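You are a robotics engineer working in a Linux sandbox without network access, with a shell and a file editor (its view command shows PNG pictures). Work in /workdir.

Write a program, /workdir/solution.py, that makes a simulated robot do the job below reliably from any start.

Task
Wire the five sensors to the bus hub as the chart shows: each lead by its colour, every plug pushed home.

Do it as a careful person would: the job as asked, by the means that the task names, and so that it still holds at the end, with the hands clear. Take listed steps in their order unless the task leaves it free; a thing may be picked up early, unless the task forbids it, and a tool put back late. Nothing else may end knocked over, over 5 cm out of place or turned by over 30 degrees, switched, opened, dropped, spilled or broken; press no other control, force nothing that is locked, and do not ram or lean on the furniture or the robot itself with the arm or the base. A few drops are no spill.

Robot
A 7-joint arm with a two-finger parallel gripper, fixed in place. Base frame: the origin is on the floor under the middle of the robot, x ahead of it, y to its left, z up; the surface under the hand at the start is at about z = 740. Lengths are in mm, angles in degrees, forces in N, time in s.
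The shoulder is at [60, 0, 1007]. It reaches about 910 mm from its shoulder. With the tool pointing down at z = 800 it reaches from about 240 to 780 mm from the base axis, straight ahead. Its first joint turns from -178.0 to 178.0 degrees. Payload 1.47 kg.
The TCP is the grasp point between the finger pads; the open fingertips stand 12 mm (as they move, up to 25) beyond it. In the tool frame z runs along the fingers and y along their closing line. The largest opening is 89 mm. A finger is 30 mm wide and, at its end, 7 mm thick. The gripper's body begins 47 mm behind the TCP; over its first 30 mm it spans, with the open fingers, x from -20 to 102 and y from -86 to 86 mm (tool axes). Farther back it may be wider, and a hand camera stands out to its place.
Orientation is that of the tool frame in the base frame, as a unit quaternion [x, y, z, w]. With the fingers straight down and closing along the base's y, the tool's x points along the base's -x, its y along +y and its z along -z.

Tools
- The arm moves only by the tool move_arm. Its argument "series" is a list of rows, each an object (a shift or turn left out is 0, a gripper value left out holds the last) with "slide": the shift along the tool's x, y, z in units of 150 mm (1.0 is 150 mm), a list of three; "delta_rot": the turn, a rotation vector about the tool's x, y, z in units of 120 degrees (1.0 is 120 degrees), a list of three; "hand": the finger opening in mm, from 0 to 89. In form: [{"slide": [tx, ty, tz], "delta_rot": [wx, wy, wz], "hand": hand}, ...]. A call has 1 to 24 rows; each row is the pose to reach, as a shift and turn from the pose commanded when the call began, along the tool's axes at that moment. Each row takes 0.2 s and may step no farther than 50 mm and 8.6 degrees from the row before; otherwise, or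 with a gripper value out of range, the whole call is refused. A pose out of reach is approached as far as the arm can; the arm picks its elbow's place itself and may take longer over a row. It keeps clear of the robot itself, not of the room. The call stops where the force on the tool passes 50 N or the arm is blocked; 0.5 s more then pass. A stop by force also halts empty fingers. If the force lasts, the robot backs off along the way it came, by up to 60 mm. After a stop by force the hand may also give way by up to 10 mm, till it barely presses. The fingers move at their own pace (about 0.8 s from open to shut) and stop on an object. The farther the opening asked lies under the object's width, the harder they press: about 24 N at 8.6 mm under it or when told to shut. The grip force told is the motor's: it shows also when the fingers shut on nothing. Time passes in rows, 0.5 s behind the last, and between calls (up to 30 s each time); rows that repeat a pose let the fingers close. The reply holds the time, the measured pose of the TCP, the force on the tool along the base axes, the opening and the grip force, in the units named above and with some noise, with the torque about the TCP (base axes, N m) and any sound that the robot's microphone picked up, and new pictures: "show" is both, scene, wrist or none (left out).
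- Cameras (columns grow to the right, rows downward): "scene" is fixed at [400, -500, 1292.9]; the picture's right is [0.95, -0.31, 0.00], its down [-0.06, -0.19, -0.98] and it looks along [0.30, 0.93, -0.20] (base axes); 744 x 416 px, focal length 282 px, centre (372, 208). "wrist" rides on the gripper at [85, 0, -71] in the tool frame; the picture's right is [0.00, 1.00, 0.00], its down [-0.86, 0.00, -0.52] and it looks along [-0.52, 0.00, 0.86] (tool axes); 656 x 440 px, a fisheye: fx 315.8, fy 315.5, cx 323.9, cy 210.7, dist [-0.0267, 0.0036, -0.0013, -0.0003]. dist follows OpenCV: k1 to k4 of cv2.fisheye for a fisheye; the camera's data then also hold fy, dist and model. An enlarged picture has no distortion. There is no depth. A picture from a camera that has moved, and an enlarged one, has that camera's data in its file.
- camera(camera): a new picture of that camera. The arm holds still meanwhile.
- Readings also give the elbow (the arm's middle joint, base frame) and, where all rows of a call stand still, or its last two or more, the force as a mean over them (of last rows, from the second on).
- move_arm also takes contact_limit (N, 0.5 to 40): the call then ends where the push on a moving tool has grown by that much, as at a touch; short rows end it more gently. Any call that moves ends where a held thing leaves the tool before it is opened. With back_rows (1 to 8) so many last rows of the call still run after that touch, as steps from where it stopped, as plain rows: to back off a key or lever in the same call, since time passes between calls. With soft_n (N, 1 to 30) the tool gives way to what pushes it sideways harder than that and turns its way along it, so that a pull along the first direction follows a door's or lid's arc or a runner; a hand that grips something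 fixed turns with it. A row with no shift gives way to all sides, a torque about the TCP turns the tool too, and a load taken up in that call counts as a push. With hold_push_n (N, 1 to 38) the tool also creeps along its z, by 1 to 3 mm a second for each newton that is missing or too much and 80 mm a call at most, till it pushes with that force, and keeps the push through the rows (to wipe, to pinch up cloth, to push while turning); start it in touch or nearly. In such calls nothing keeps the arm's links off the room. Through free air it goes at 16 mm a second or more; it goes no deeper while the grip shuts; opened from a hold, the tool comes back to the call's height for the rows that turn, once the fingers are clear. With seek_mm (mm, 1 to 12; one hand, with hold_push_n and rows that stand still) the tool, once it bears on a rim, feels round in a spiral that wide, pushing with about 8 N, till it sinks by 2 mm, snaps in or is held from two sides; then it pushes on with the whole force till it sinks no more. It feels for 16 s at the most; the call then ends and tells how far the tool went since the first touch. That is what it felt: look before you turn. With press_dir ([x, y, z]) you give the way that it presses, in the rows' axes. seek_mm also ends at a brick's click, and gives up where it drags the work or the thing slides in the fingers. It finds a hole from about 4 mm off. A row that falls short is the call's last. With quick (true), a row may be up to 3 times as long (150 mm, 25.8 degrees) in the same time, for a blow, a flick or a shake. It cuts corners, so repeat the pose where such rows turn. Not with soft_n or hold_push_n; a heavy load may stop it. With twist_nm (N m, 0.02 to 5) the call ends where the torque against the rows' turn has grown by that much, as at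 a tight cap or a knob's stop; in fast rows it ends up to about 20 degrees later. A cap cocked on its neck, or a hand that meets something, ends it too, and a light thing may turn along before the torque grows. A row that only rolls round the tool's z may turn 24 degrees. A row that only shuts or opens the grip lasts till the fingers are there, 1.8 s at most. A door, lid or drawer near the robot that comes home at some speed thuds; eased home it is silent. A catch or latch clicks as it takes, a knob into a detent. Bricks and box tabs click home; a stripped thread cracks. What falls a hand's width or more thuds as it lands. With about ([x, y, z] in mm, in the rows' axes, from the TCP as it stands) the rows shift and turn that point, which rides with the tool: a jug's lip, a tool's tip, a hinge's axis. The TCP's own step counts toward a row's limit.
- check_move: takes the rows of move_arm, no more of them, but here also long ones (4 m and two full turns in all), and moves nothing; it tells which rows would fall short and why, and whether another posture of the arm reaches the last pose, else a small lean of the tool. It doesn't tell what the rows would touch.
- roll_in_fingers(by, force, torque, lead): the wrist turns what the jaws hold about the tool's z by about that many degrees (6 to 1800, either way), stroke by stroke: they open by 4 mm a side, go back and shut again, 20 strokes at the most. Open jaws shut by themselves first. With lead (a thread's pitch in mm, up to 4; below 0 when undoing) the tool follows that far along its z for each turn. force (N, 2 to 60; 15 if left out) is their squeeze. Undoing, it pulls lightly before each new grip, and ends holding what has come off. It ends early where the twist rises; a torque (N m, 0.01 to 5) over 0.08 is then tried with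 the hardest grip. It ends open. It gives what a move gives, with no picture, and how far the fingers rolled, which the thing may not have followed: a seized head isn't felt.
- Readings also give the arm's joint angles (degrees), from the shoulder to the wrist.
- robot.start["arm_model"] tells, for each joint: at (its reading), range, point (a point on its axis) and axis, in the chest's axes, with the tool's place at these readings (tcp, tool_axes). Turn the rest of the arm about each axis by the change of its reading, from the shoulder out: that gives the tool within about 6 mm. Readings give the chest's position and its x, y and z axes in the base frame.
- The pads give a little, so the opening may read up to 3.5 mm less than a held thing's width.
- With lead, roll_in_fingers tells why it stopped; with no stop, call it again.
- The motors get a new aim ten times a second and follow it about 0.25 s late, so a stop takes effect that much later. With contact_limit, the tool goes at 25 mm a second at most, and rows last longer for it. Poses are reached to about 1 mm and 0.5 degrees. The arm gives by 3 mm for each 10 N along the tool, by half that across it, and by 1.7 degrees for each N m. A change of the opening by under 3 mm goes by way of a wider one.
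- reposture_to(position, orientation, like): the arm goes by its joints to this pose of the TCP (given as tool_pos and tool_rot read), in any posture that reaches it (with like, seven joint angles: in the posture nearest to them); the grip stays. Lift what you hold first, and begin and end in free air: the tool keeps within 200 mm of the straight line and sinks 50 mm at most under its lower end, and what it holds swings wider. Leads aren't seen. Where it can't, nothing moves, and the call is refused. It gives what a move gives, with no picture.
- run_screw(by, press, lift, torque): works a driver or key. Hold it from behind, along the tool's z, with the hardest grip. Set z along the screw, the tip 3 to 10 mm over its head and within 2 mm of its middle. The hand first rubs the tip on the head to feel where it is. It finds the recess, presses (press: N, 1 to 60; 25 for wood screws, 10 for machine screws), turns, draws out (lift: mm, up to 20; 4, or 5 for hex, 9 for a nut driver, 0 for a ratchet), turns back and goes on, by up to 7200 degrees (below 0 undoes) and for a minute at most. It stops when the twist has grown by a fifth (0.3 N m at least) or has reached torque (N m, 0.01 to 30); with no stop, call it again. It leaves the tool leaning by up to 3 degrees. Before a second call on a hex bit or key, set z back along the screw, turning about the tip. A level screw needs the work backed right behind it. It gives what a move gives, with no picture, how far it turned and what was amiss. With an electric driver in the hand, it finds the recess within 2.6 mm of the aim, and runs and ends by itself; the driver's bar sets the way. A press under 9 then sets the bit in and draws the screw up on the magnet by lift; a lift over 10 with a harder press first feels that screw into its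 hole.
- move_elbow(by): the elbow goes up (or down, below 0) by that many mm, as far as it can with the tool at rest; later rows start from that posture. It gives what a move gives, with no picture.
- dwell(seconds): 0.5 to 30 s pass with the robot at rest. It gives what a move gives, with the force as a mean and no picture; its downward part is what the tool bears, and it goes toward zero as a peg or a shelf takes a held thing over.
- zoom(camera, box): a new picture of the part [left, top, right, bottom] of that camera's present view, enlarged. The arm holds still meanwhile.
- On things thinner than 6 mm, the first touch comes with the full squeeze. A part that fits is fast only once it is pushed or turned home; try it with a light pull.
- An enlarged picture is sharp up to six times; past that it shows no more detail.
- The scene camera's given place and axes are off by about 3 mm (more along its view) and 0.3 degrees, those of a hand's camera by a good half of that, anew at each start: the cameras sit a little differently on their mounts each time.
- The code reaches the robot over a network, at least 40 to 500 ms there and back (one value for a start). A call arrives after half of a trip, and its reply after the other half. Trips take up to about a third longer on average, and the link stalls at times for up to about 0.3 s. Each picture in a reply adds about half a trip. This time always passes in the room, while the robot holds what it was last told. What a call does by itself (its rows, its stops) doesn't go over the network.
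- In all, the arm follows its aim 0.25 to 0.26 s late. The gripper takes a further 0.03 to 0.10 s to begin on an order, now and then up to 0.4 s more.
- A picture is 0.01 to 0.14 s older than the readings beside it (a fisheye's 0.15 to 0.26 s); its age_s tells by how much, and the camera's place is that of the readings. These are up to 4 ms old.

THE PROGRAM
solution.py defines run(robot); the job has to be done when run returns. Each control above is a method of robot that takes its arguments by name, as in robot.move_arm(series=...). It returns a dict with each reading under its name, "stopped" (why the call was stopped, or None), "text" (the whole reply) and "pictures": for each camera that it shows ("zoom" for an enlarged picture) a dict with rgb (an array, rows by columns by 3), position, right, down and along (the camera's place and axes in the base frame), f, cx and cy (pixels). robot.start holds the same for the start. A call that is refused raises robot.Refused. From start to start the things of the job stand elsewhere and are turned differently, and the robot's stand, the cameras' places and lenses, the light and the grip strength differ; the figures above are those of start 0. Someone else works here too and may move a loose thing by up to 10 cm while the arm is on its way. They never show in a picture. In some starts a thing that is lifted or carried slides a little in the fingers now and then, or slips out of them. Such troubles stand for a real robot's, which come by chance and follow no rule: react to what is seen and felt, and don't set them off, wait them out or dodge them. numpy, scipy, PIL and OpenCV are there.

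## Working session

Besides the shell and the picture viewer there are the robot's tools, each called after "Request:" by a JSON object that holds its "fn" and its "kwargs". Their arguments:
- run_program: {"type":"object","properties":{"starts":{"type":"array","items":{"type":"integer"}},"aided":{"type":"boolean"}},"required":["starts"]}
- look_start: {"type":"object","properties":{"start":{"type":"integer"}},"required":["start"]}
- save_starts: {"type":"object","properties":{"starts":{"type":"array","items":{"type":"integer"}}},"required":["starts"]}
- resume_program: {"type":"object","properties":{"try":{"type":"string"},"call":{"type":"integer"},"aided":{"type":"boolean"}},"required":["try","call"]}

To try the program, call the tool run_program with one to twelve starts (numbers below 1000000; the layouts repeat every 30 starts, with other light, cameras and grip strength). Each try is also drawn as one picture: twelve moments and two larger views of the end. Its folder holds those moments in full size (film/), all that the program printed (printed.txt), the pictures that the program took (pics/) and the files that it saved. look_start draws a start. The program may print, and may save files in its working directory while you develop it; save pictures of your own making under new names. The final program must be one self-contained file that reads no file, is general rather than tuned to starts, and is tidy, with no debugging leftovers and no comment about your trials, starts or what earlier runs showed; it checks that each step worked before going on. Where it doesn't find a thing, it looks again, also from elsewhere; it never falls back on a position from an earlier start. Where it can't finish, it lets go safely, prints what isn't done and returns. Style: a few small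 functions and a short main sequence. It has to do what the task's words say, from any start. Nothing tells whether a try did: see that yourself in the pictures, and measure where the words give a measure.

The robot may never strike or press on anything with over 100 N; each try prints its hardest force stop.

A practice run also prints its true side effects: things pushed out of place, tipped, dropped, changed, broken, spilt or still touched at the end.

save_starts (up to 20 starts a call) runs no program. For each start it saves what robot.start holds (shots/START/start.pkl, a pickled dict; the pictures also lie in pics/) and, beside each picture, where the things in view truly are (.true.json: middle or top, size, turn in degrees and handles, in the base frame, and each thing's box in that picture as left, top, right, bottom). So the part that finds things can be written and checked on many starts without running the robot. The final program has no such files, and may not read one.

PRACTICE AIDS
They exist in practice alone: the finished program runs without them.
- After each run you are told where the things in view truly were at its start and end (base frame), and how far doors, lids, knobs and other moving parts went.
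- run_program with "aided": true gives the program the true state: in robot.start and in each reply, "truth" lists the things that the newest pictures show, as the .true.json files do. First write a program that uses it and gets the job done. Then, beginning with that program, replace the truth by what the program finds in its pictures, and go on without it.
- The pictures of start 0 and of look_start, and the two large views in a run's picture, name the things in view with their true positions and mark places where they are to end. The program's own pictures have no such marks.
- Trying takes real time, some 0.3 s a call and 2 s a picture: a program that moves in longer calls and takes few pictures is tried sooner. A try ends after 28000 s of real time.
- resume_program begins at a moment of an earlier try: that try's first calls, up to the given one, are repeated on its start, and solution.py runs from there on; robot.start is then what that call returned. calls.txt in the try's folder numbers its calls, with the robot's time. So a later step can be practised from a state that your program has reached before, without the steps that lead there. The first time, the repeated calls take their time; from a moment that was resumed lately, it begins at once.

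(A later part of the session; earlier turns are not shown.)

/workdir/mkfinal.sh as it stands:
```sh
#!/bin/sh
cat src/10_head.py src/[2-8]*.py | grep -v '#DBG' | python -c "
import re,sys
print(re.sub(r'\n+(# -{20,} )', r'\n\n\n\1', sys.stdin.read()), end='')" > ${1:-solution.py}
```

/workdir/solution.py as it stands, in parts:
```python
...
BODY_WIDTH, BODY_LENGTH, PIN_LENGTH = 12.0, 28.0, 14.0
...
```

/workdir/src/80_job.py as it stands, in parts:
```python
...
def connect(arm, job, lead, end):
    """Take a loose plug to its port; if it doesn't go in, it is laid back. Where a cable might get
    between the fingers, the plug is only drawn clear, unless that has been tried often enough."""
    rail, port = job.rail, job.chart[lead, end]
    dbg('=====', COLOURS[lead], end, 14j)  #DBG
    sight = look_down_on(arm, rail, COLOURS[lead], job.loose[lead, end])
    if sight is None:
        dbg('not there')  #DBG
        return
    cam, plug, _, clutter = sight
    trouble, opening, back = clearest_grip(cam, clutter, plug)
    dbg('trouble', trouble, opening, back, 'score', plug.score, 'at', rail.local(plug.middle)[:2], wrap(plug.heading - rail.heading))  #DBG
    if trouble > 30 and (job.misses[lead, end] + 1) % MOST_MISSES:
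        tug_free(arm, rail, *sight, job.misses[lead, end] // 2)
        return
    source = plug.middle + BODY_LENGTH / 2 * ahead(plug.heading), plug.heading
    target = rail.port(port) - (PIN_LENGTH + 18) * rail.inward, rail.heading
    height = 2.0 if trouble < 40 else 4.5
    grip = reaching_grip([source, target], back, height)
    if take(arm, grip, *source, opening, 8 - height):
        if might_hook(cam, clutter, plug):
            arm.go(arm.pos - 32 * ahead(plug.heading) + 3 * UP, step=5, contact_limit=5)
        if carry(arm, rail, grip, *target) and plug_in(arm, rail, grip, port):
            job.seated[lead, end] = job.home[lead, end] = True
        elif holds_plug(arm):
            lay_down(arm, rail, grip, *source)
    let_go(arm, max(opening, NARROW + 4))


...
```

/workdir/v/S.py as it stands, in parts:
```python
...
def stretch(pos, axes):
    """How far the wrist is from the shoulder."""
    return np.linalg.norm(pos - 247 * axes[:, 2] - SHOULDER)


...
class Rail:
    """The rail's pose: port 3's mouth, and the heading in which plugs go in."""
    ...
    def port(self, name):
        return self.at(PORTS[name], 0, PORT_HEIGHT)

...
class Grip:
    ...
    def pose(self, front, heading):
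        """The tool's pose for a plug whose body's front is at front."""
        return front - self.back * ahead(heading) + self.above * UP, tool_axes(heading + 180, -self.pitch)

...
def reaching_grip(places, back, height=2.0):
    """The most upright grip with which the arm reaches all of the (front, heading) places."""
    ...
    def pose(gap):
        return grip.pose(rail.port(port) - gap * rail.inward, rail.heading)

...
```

```bash
cd /workdir && cp final_v2.py solution.py && python lg.py 035_50010 035_50013 035_50014 035_50018 035_50019 035_50020
```

```text
035_start50010  #6 rail [371.18,598.79,771.7,45.01,0.38,0.12,-0.02,0.06,-0.24,-0.02] 54 54 rms 0.21 #12 | 54 plan 4.6 7 | 54 greL>-265,315 #13 4 [192,236] -1b(192+237j)^ dn4.0 pinch 3.1 3.8 #17 | 167 plan 1.8 6 | 167 blaR #18 @[118,31]10^ s1 10 seek snap #19 C:-0.5 #20 | 229 blaL #21 @[71,39]10^ s1 11 seek snap #22 5:-1.2 #26 | 294 plan 1.8 5 | 294 yelL #27 @[248,134]27^ s1 11 seek snap #28 2:-0.8 #31 FAULT beside black 9 | 411 yelR #32 not there #37 D:99.0(sc0.00,-0.0) | 436 yelR #38 @[151,109]-29 T137/22/11 TUG [40,32,71,129,149,145,100,93,134,197,293,319] [172,121,6]^ dn3.9 pinch 3.5 5.4^ #43 D:99.0(sc0.00,-0.0) | 493 yelR #44 @[162,115]-39 T111/17/3 TUG [61,61,108,150,159,130,79,64,92,189,303,376] [182,130,6]^ dn4.0 pinch 2.7 5.1 #49 D:99.0(sc0.00,-0.0) | 550 yelR #50 @[171,137]-55 T29/22/3^^ snap #51 D:-0.2 #55 | 621 plan 1.2 4 | 621 bluL>310,315 #56 2 [-118,224] 26b(-118+224j)^ dn4.1 pinch 2.5 5.1 #60 | 731 plan 0.2 3 | 731 redL #61 @[-122,75]21^ snap #62 B:-1.2 #65 dn1.3 FAULT beside yellow 9 | 839 redR #66 not there #71 1:99.0(sc0.00,0.0) | 864 redR #72 @[-1,88]-29 T135/17/3 TUG [0,6,12,18,24,30,36,72,108,126,155,199] [-25,132,6]^ dn4.0 pinch 2.0 4.2 #77 1:99.0(sc0.00,0.0) | 926 redR #78 @[-22,140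]-34^ s1 12 seek snap #79 1:-0.8 #83 | 1007 plan 0.1 2 #85^ FAULT beside yellow 12 | 1063 greR #86 not there #91 A:99.0(sc0.00,0.0) #92 3:99.0(sc0.00,0.0) | 1092 plan 1.6 3 | 1092 greL>-265,315 #93 3 [-123,274] -1b(-125+274j)^ dn4.0 pinch 3.1 4.0 #97 | 1182 plan 0.1 2 | 1182 greR #98 @[-227,120]26^ snap #99 3:-0.8 #101 | 1248 greL #102 @[-311,113]64^ s1 12 <REACH> <SHORT> seek NOSNAP^ <REACH> <SHORT> seek NOSNAP^ <REACH> <SHORT> seek NOSNAP^ #107 A:99.0(sc0.00,0.0) | 1393 greL #108 @[-308,114]66^ snap #109 A:-0.8 #113 | 1463 plan 0.1 1 | 1463 bluL #114 @[261,118]-6^ snap #115 4:-0.8 #116 | 1526 bluR #117 @[339,113]-68^ snap #118 E:-0.5 #119 B:-0.8 #120 1:-0.8 #121 2:-0.5 #122 D:-0.5 #123 A:-0.8 #124 3:-0.8 #125 4:-1.0 #126 E:-0.8 #127 5:-0.8 #128 C:-0.8
035_start50013  #6 rail [584.77,161.18,771.69,0.07,-1.06,-1.16,0.32,0.04,-0.25,-0.12] 55 55 rms 0.19 #12 | 49 plan 6.2 8 | 49 redL #13 @[-113,59]1^ s1 11 seek snap #14 B:-0.5 #15 | 106 redR #16 @[-65,57]-3^ snap #17 1:-0.8 #21 | 167 plan 4.7 7 | 167 bluL>-150,315 #22 6 [-225,295] 3b(-227+296j)^ dn4.1 pinch 2.7 5.01 #26 | 258 plan 3.7 6 | 258 greL>-265,315 #27 18 [115,326] -15b(123+325j)^ dn4.1 pinch 2.5 5.21 #31 | 362 plan 2.1 5 | 362 blaR #32 @[27,44]-7^ snap #33 C:-0.5 #34 | 420 blaL #35 @[-15,35]19^ s1 11 seek snap #36 5:-0.2 #40 | 485 plan 1.8 4 | 485 yelL #41 @[206,152]-15^ snap #42 2:-0.8 #45^ FAULT beside black 9 | 594 yelR #46 @[164,110]-50 T83/17/3 TUG [117,117,121,114,71,37,37,70,143,222,247,291] [180,129,6]^ dn4.2 pinch 2.3 4.91 #51 D:99.0(sc0.00,0.0) | 645 yelR #52 @[172,123]-50 T32/17/3 TUG [129,169,160,122,117,66,40,74,161,282,327,395] [189,142,6]^ dn4.1 pinch 3.0 4.91 #57 D:99.0(sc0.00,0.0) | 699 yelR #58 @[182,140]-56^ snap #59 D:-0.2 #63 | 762 plan 1.7 3 | 762 bluL>310,315 #64 1 [-159,318] -7b(-160+318j)^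 dn4.0 pinch 2.4 5.11 #68 | 868 plan 0.2 2 | 868 greR #69 @[-231,109]8^ snap #70 3:-0.5 #74 FAULT beside red 9 | 980 greL #75 @[-152,111]18 T162/22/3 TUG [175,188,179,162,132,98,80,126,175,222,262,284] [-176,119,6]^ dn7.2 pinch 3.0 7.51 #80 A:99.0(sc0.00,-0.0) | 1027 greL #81 @[-180,121]31^ snap #82 A:-1.0 #86 | 1093 plan 0.1 1 | 1093 bluL #87 @[252,124]-3^ s1 12 seek snap #88 4:-0.8 #91^ FAULT beside yellow 12 | 1206 bluR #92 not there #97 E:99.0(sc0.00,0.0) | 1227 bluR #98 @[208,122]-42^ s1 13 seek snap #99 E:-0.2 #100 B:-0.2 #101 1:-1.2 #102 2:-0.5 #103 D:0.2 #104 A:-0.8 #105 3:-0.5 #106 4:-0.5 #107 E:-0.5 #108 5:-0.8 #109 C:-0.5
035_start50014  #6 rail [440.67,454.85,771.98,45.08,0.3,0.16,-5.28,0.22,0.02,-0.06] 56 56 rms 0.26 #12 | 75 plan 9.0 10 | 75 bluL>-265,315 #13 6 [-159,325] -1b(-156+327j)^ dn3.7 pinch 3.3 3.62 #17 | 185 plan 8.0 9 | 185 redL>-112,315 #18 6 [40,335] 28b(37+337j)^ dn3.8 pinch 2.5 4.72 #22 | 295 plan 6.5 8 | 295 redL #23 @[-147,114]-8^ snap #24 B:-1.2 #25 | 360 redR #26 @[-54,108]-21 T20/17/3^ snap #27 1:-1.0 #31 | 439 plan 5.4 7 | 439 greL>-150,315 #32 8 [130,257] -2b(130+258j)^ dn3.8 pinch 2.5 4.82 #39 | 563 plan 4.0 6 | 563 blaR #40 @[38,38]-10^ snap #41 C:-0.8 #42 | 633 blaL #43 @[-2,32]13^ snap #44 5:-1.0 #48 | 712 plan 3.8 5 | 712 yelL #49 @[268,46]-1^ snap #50 2:-1.0 #53^ FAULT beside black 9 | 848 yelR #54 @[167,103]-53 T86/17/3 TUG [90,87,39,19,24,30,36,42,48,118,227,320] [182,123,6]^ dn3.8 pinch 2.4 4.52 #62 D:99.0(sc0.00,0.0) | 923 yelR #63 @[183,126]-52 T36/17/3 TUG [181,178,134,113,50,36,49,82,123,239,301,349] [198,146,6]^ dn3.7 pinch 2.4 3.72 #71 D:99.0(sc0.00,0.0) | 1008 yelR #72 @[195,146]-59^ snap #73 D:-0.2 #79 | 1105 plan 3.1 4 | 1105 bluL>310,315 #80 1 [-256,325] 11b(-256+325j)^ dn3.6 pinch 3.0 3.82 #86 | 1239 plan 2.3 3 | 1239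 greL>-265,315 #87 2 [-154,324] -14b(-156+324j)^ dn3.9 pinch 2.1 4.72 #91 | 1343 plan 0.7 2 | 1343 greR #92 @[-225,119]11^ s1 12 seek snap #93 3:-1.0 #97 FAULT beside red 9 | 1481 greL #98 @[-159,111]23 T153/17/3 TUG [45,43,59,102,153,192,223,236,218,252,334,450] [-182,121,6]^ dn3.8 pinch 3.2 4.92^ #106 A:99.0(sc0.00,-0.0) | 1558 greL #107 @[-174,115]29 T91/17/3 TUG [81,36,44,81,137,182,211,243,287,343,361,355] [-196,127,6]^ dn3.7 pinch 3.2 4.92^ #115 A:99.0(sc0.00,-0.0) | 1640 greL #116 @[-182,114]29 T63/17/3 TUG [90,42,36,78,131,179,211,247,295,347,361,356] [-204,126,6]^ dn7.1 pinch 3.0 7.12^ #121 A:99.0(sc0.00,-0.0) | 1707 greL #122 @[-185,115]35 T83/17/3^ s1 13 seek NOSNAP13 #127 A:99.0(sc0.00,-0.0) | 1819 greL>-110,315 #128 4 [-22,236] 19b(-19+236j)^ dn3.6 pinch 2.8 4.82 #132 | 1905 greL #133 @[-222,70]11^ snap #134 A:-1.0 #138 | 1979 plan 0.7 1 | 1979 bluL #139 @[267,118]-9^ snap #140 4:-1.2 #143^ FAULT beside yellow 12 | 2112 bluR #144 @[195,108]-38 T156/17/3 TUG [121,172,181,179,203,203,209,225,190,169,216,347] [215,123,6]^ dn6.9 pinch 3.0 6.72 #149 E:99.0(sc0.00,0.0) | 2172 bluR #150 @[203,114]-27 T20/17/3 dn1.3^ snap #151 E:-0.5 #152 B:-0.8 #153 1:-1.0 #154 2:-0.5 #155 D:-0.5 #156 A:-1.5 #157 3:-0.5 #158 4:-0.8 #159 E:-0.8 #160 5:-1.2 #161 C:-0.8
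035_start50018  #6 rail [584.81,61.35,771.99,-0.04,0.03,0.49,3.61,-0.17,-0.15,0.06] 55 55 rms 0.15 #12 | 58 plan 6.7 8 | 58 greL>-265,315 #13 9 [182,304] 16b(180+304j)^ dn3.8 pinch 2.7 4.31 #17 | 163 plan 3.4 6 | 163 blaR #18 @[41,98]19^ s1 11 seek snap #19 C:-1.0 #20 | 219 blaL #21 @[-3,111]39^ snap #22 5:-0.8 #26 | 279 plan 3.6 6 | 279 yelL #27 @[205,128]24^ snap #28 2:-0.8 #31^ FAULT beside black 9 | 383 yelR #32 not there #37 D:99.0(sc0.00,-0.0) | 403 yelR #38 @[152,103]-31 T161/17/3 TUG [150,126,94,77,113,146,159,179,175,183,226,363] [173,116,6]^ dn3.8 pinch 3.1 4.81^ #43 D:99.0(sc0.00,-0.0) | 452 yelR #44 @[170,116]-43 T20/17/3^^ seek snap #45 D:-0.2 #49 | 524 plan 3.3 5 | 524 bluL>310,315 #50 3 [-82,221] 25b(-81+220j)^ dn3.8 pinch 3.2 3.91 #54 | 626 plan 1.9 4 | 626 redL>-112,315 #55 4 [-196,225] -15b(-197+223j)^ dn3.7 pinch 3.1 3.61 #59 | 709 plan 0.2 3 | 709 redR #60 @[-62,120]6 dn-1.3^ snap #61 1:-0.5 #65 FAULT beside yellow 9 | 808 redL #66 not there #71 B:99.0(sc0.00,0.0) | 829 redL #72 @[-30,113]27 T40/17/11 sc0.82 TUG [0,6,12,18,24,30,55,94,131,156,173,185] [-53,125,6]^ dn3.7 pinch 2.5 4.91 #77 B:99.0(sc0.00,0.0) | 882 redL #78 @[-59,126]26 dn1.4^ snap #79 B:-0.8 #83 | 946 plan 0.2 2 #85^ FAULT beside yellow 12 | 1000 greR #86 not there #91 A:99.0(sc0.00,0.0) #92 3:99.0(sc0.00,-0.0) | 1024 plan 1.6 3 | 1024 greL>-265,315 #93 3 [-126,275] -8b(-127+274j)^ dn3.8 pinch 2.8 4.71 #97 | 1109 plan 0.4 2 | 1109 greR #98 @[-219,121]21^ s1 12 seek snap #99 3:-0.5 #101 | 1171 greL #102 @[-316,118]68^ snap #103 A:-0.5 #107 | 1233 plan 0.0 1 | 1233 bluL #108 @[255,121]-2^ snap #109 4:-0.5 #110 | 1286 bluR #111 @[333,109]-65^ snap #112 E:-1.0 #113 B:-0.8 #114 1:-0.5 #115 2:-0.5 #116 D:-0.2 #117 A:-0.8 #118 3:-0.5 #119 4:-0.8 #120 E:-0.8 #121 5:-1.0 #122 C:-0.5(sc0.84,-0.0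)
035_start50019  #6 rail [442.76,456.91,772.04,44.97,-1.19,-0.56,-1.86,0.1,-0.08,0.06] 55 55 rms 0.23 #12 | 59 plan 7.3 9 | 59 redL>-112,315 #13 3 [-20,284] 4b(-21+283j)^ dn3.5 pinch 2.2 4.66 #17 | 149 plan 8.7 8 | 149 redL #18 @[-152,120]-9^ snap #19 B:-0.5 #20 | 200 redR #21 @[-56,107]-19^ snap #22 1:-1.0 #26 | 260 plan 8.9 7 | 260 bluL>-112,315 #27 5 [-257,263] -5b(-256+263j)^ dn3.8 pinch 2.7 3.96 #31 | 350 plan 8.1 6 | 350 greL>-265,315 #32 8 [35,327] -23b(34+328j)^ dn3.8 pinch 2.1 4.26 #36 | 451 plan 2.9 5 | 451 blaR #37 @[99,51]-17^ snap #38 C:-0.5 #39 | 502 blaL #40 @[56,35]-1^ snap #41 5:-0.8 #45 | 559 plan 2.2 4 | 559 yelL #46 @[204,37]-15^ s1 12 seek snap #47 2:-0.2 #50 FAULT beside black 9 | 664 yelR #51 @[155,111]-35 T124/17/3 TUG [136,96,75,112,131,140,125,75,70,150,246,321] [175,125,6]^ dn3.9 pinch 2.6 3.86 #56 D:99.0(sc0.00,0.0) | 713 yelR #57 @[168,123]-45 T31/17/3 TUG [140,141,175,148,126,115,66,84,134,249,296,361] [186,141,6]^ dn3.8 pinch 3.2 4.86 #62 D:99.0(sc0.00,0.0) | 766 yelR #63 @[183,142]-56^ s1 12 seek snap #64 D:-0.5 #68 | 830 plan 2.0 3 | 830 bluL>310,315 #69 23 [-122,351] -13b(-109+353j)^ dn3.5 pinch 2.6 4.46 #73 | 932 plan 0.1 2 | 932 greR #74 @[-227,114]9^ snap #75 3:-0.8 #79^ FAULT beside red 9 | 1041 greL #80 @[-159,110]16 T97/17/3 TUG [116,145,174,202,220,221,211,223,236,249,288,383] [-183,117,6]^ dn6.5 pinch 3.0 6.56 #85 A:99.0(sc0.00,-0.0) | 1086 greL #86 @[-189,117]26^ snap #87 A:-0.5 #91 | 1148 plan 0.1 1 | 1148 bluL #92 @[234,137]5^ snap #93 4:-0.5 #96 FAULT beside yellow 12 | 1251 bluR #97 @[195,110]-38 T118/17/3 TUG [55,55,62,92,146,175,192,218,240,281,335,403] [215,125,6]^ dn3.7 pinch 2.8 4.86 #102 E:99.0(sc0.00,0.0) | 1298 bluR #103 @[218,126]-42^^ snap #104 E:-0.8 #105 B:-0.8 #106 1:-0.5 #107 2:-0.5 #108 D:-0.5 #109 A:-0.5 #110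 3:-0.8 #111 4:-0.2 #112 E:-0.8 #113 5:-0.8 #114 C:-1.2
035_start50020  #6 rail [335.73,560.84,771.63,44.97,0.59,-0.09,-1.43,0.08,-0.19,-0.03] 55 55 rms 0.23 #13 | 62 plan 8.2 10 | 62 greL>-265,315 #14 9 [65,242] -20b(66+242j)^ dn4.2 pinch 3.1 4.07 #18 | 172 plan 6.0 9 | 172 blaR #19 @[55,131]-23^ snap #20 C:-1.2 #21 | 233 blaL #22 @[10,96]35^^ snap #23 5:-1.0 #27 | 303 plan 6.5 8 | 303 redL>-35,315 #28 37 [-117,224] 23b(-142+225j)^ dn4.2 pinch 2.9 5.27 #32 | 395 plan 4.4 7 | 395 bluL>157,315 #33 6 [-158,343] 11b(-162+343j)^ dn4.2 pinch 2.2 5.17 #37 | 494 plan 3.6 6 | 494 redL #38 @[-66,107]-2^ snap #39 B:-1.0 #40 | 557 redR #41 @[42,140]-55^ snap #42 1:-0.8 #46 | 633 plan 3.2 5 #48 FAULT beside red 9 | 688 greR #49 @[-77,112]-15 T84/17/11 TUG [3,6,12,18,26,61,157,232,275,298,279,291] [-101,106,6]^ dn4.1 pinch 2.9 5.17 #54 A:99.0(sc0.00,-0.0) #55 3:99.0(sc0.00,0.0) | 750 plan 4.8 6 | 750 greL>-265,315 #56 2 [-193,299] -11b(-193+300j)^ dn4.1 pinch 3.3 3.97 #60 | 844 plan 3.4 5 | 844 greR #61 @[-229,116]6 dn1.6^ snap #62 3:-0.8 #64 | 912 greL #65 @[-295,124]65^ snap #66 A:-0.8 #70 | 984 plan 3.2 4 | 984 bluL>-265,315 #71 35 [126,305] -57b(145+317j)^ dn4.3 pinch 2.5 5.07 #75 | 1091 plan 2.1 3 #77 FAULT beside black 9 | 1147 yelL #78 @[84,108]26 T100/17/11 TUG [4,6,12,24,57,119,176,213,227,205,162,228] [106,97,6]^ dn4.1 pinch 2.7 5.17 #83 2:99.0(sc0.00,0.0) #84 D:99.0(sc0.00,0.0) | 1207 plan 3.4 4 | 1207 yelL>233,315 #85 2 [246,261] 29b(246+262j)^ dn4.3 pinch 2.0 5.37 #89 | 1297 plan 2.2 3 | 1297 yelL #90 @[199,114]-9^ snap #91 2:-0.5 #92 | 1361 yelR #93 @[254,130]-63 T16/22/3^ snap #94 D:-0.8 #98 | 1426 plan 2.1 2 | 1426 bluL>310,315 #99 1 [-238,321] 28b(-239+321j)^ dn4.3 pinch 2.6 5.27 #103 | 1536 plan 0.2 1 | 1536 bluL #104 @[280,125]-10^ snap #105 4:-0.8 #106 | 1600 bluR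 #107 @[343,111]-70^ s1 10 seek snap #108 E:-0.8 #109 B:-1.0 #110 1:-1.2 #111 2:-0.8 #112 D:-0.8 #113 A:-1.0 #114 3:-0.5 #115 4:-1.2 #116 E:-0.8 #117 5:-1.2 #118 C:-0.8
```

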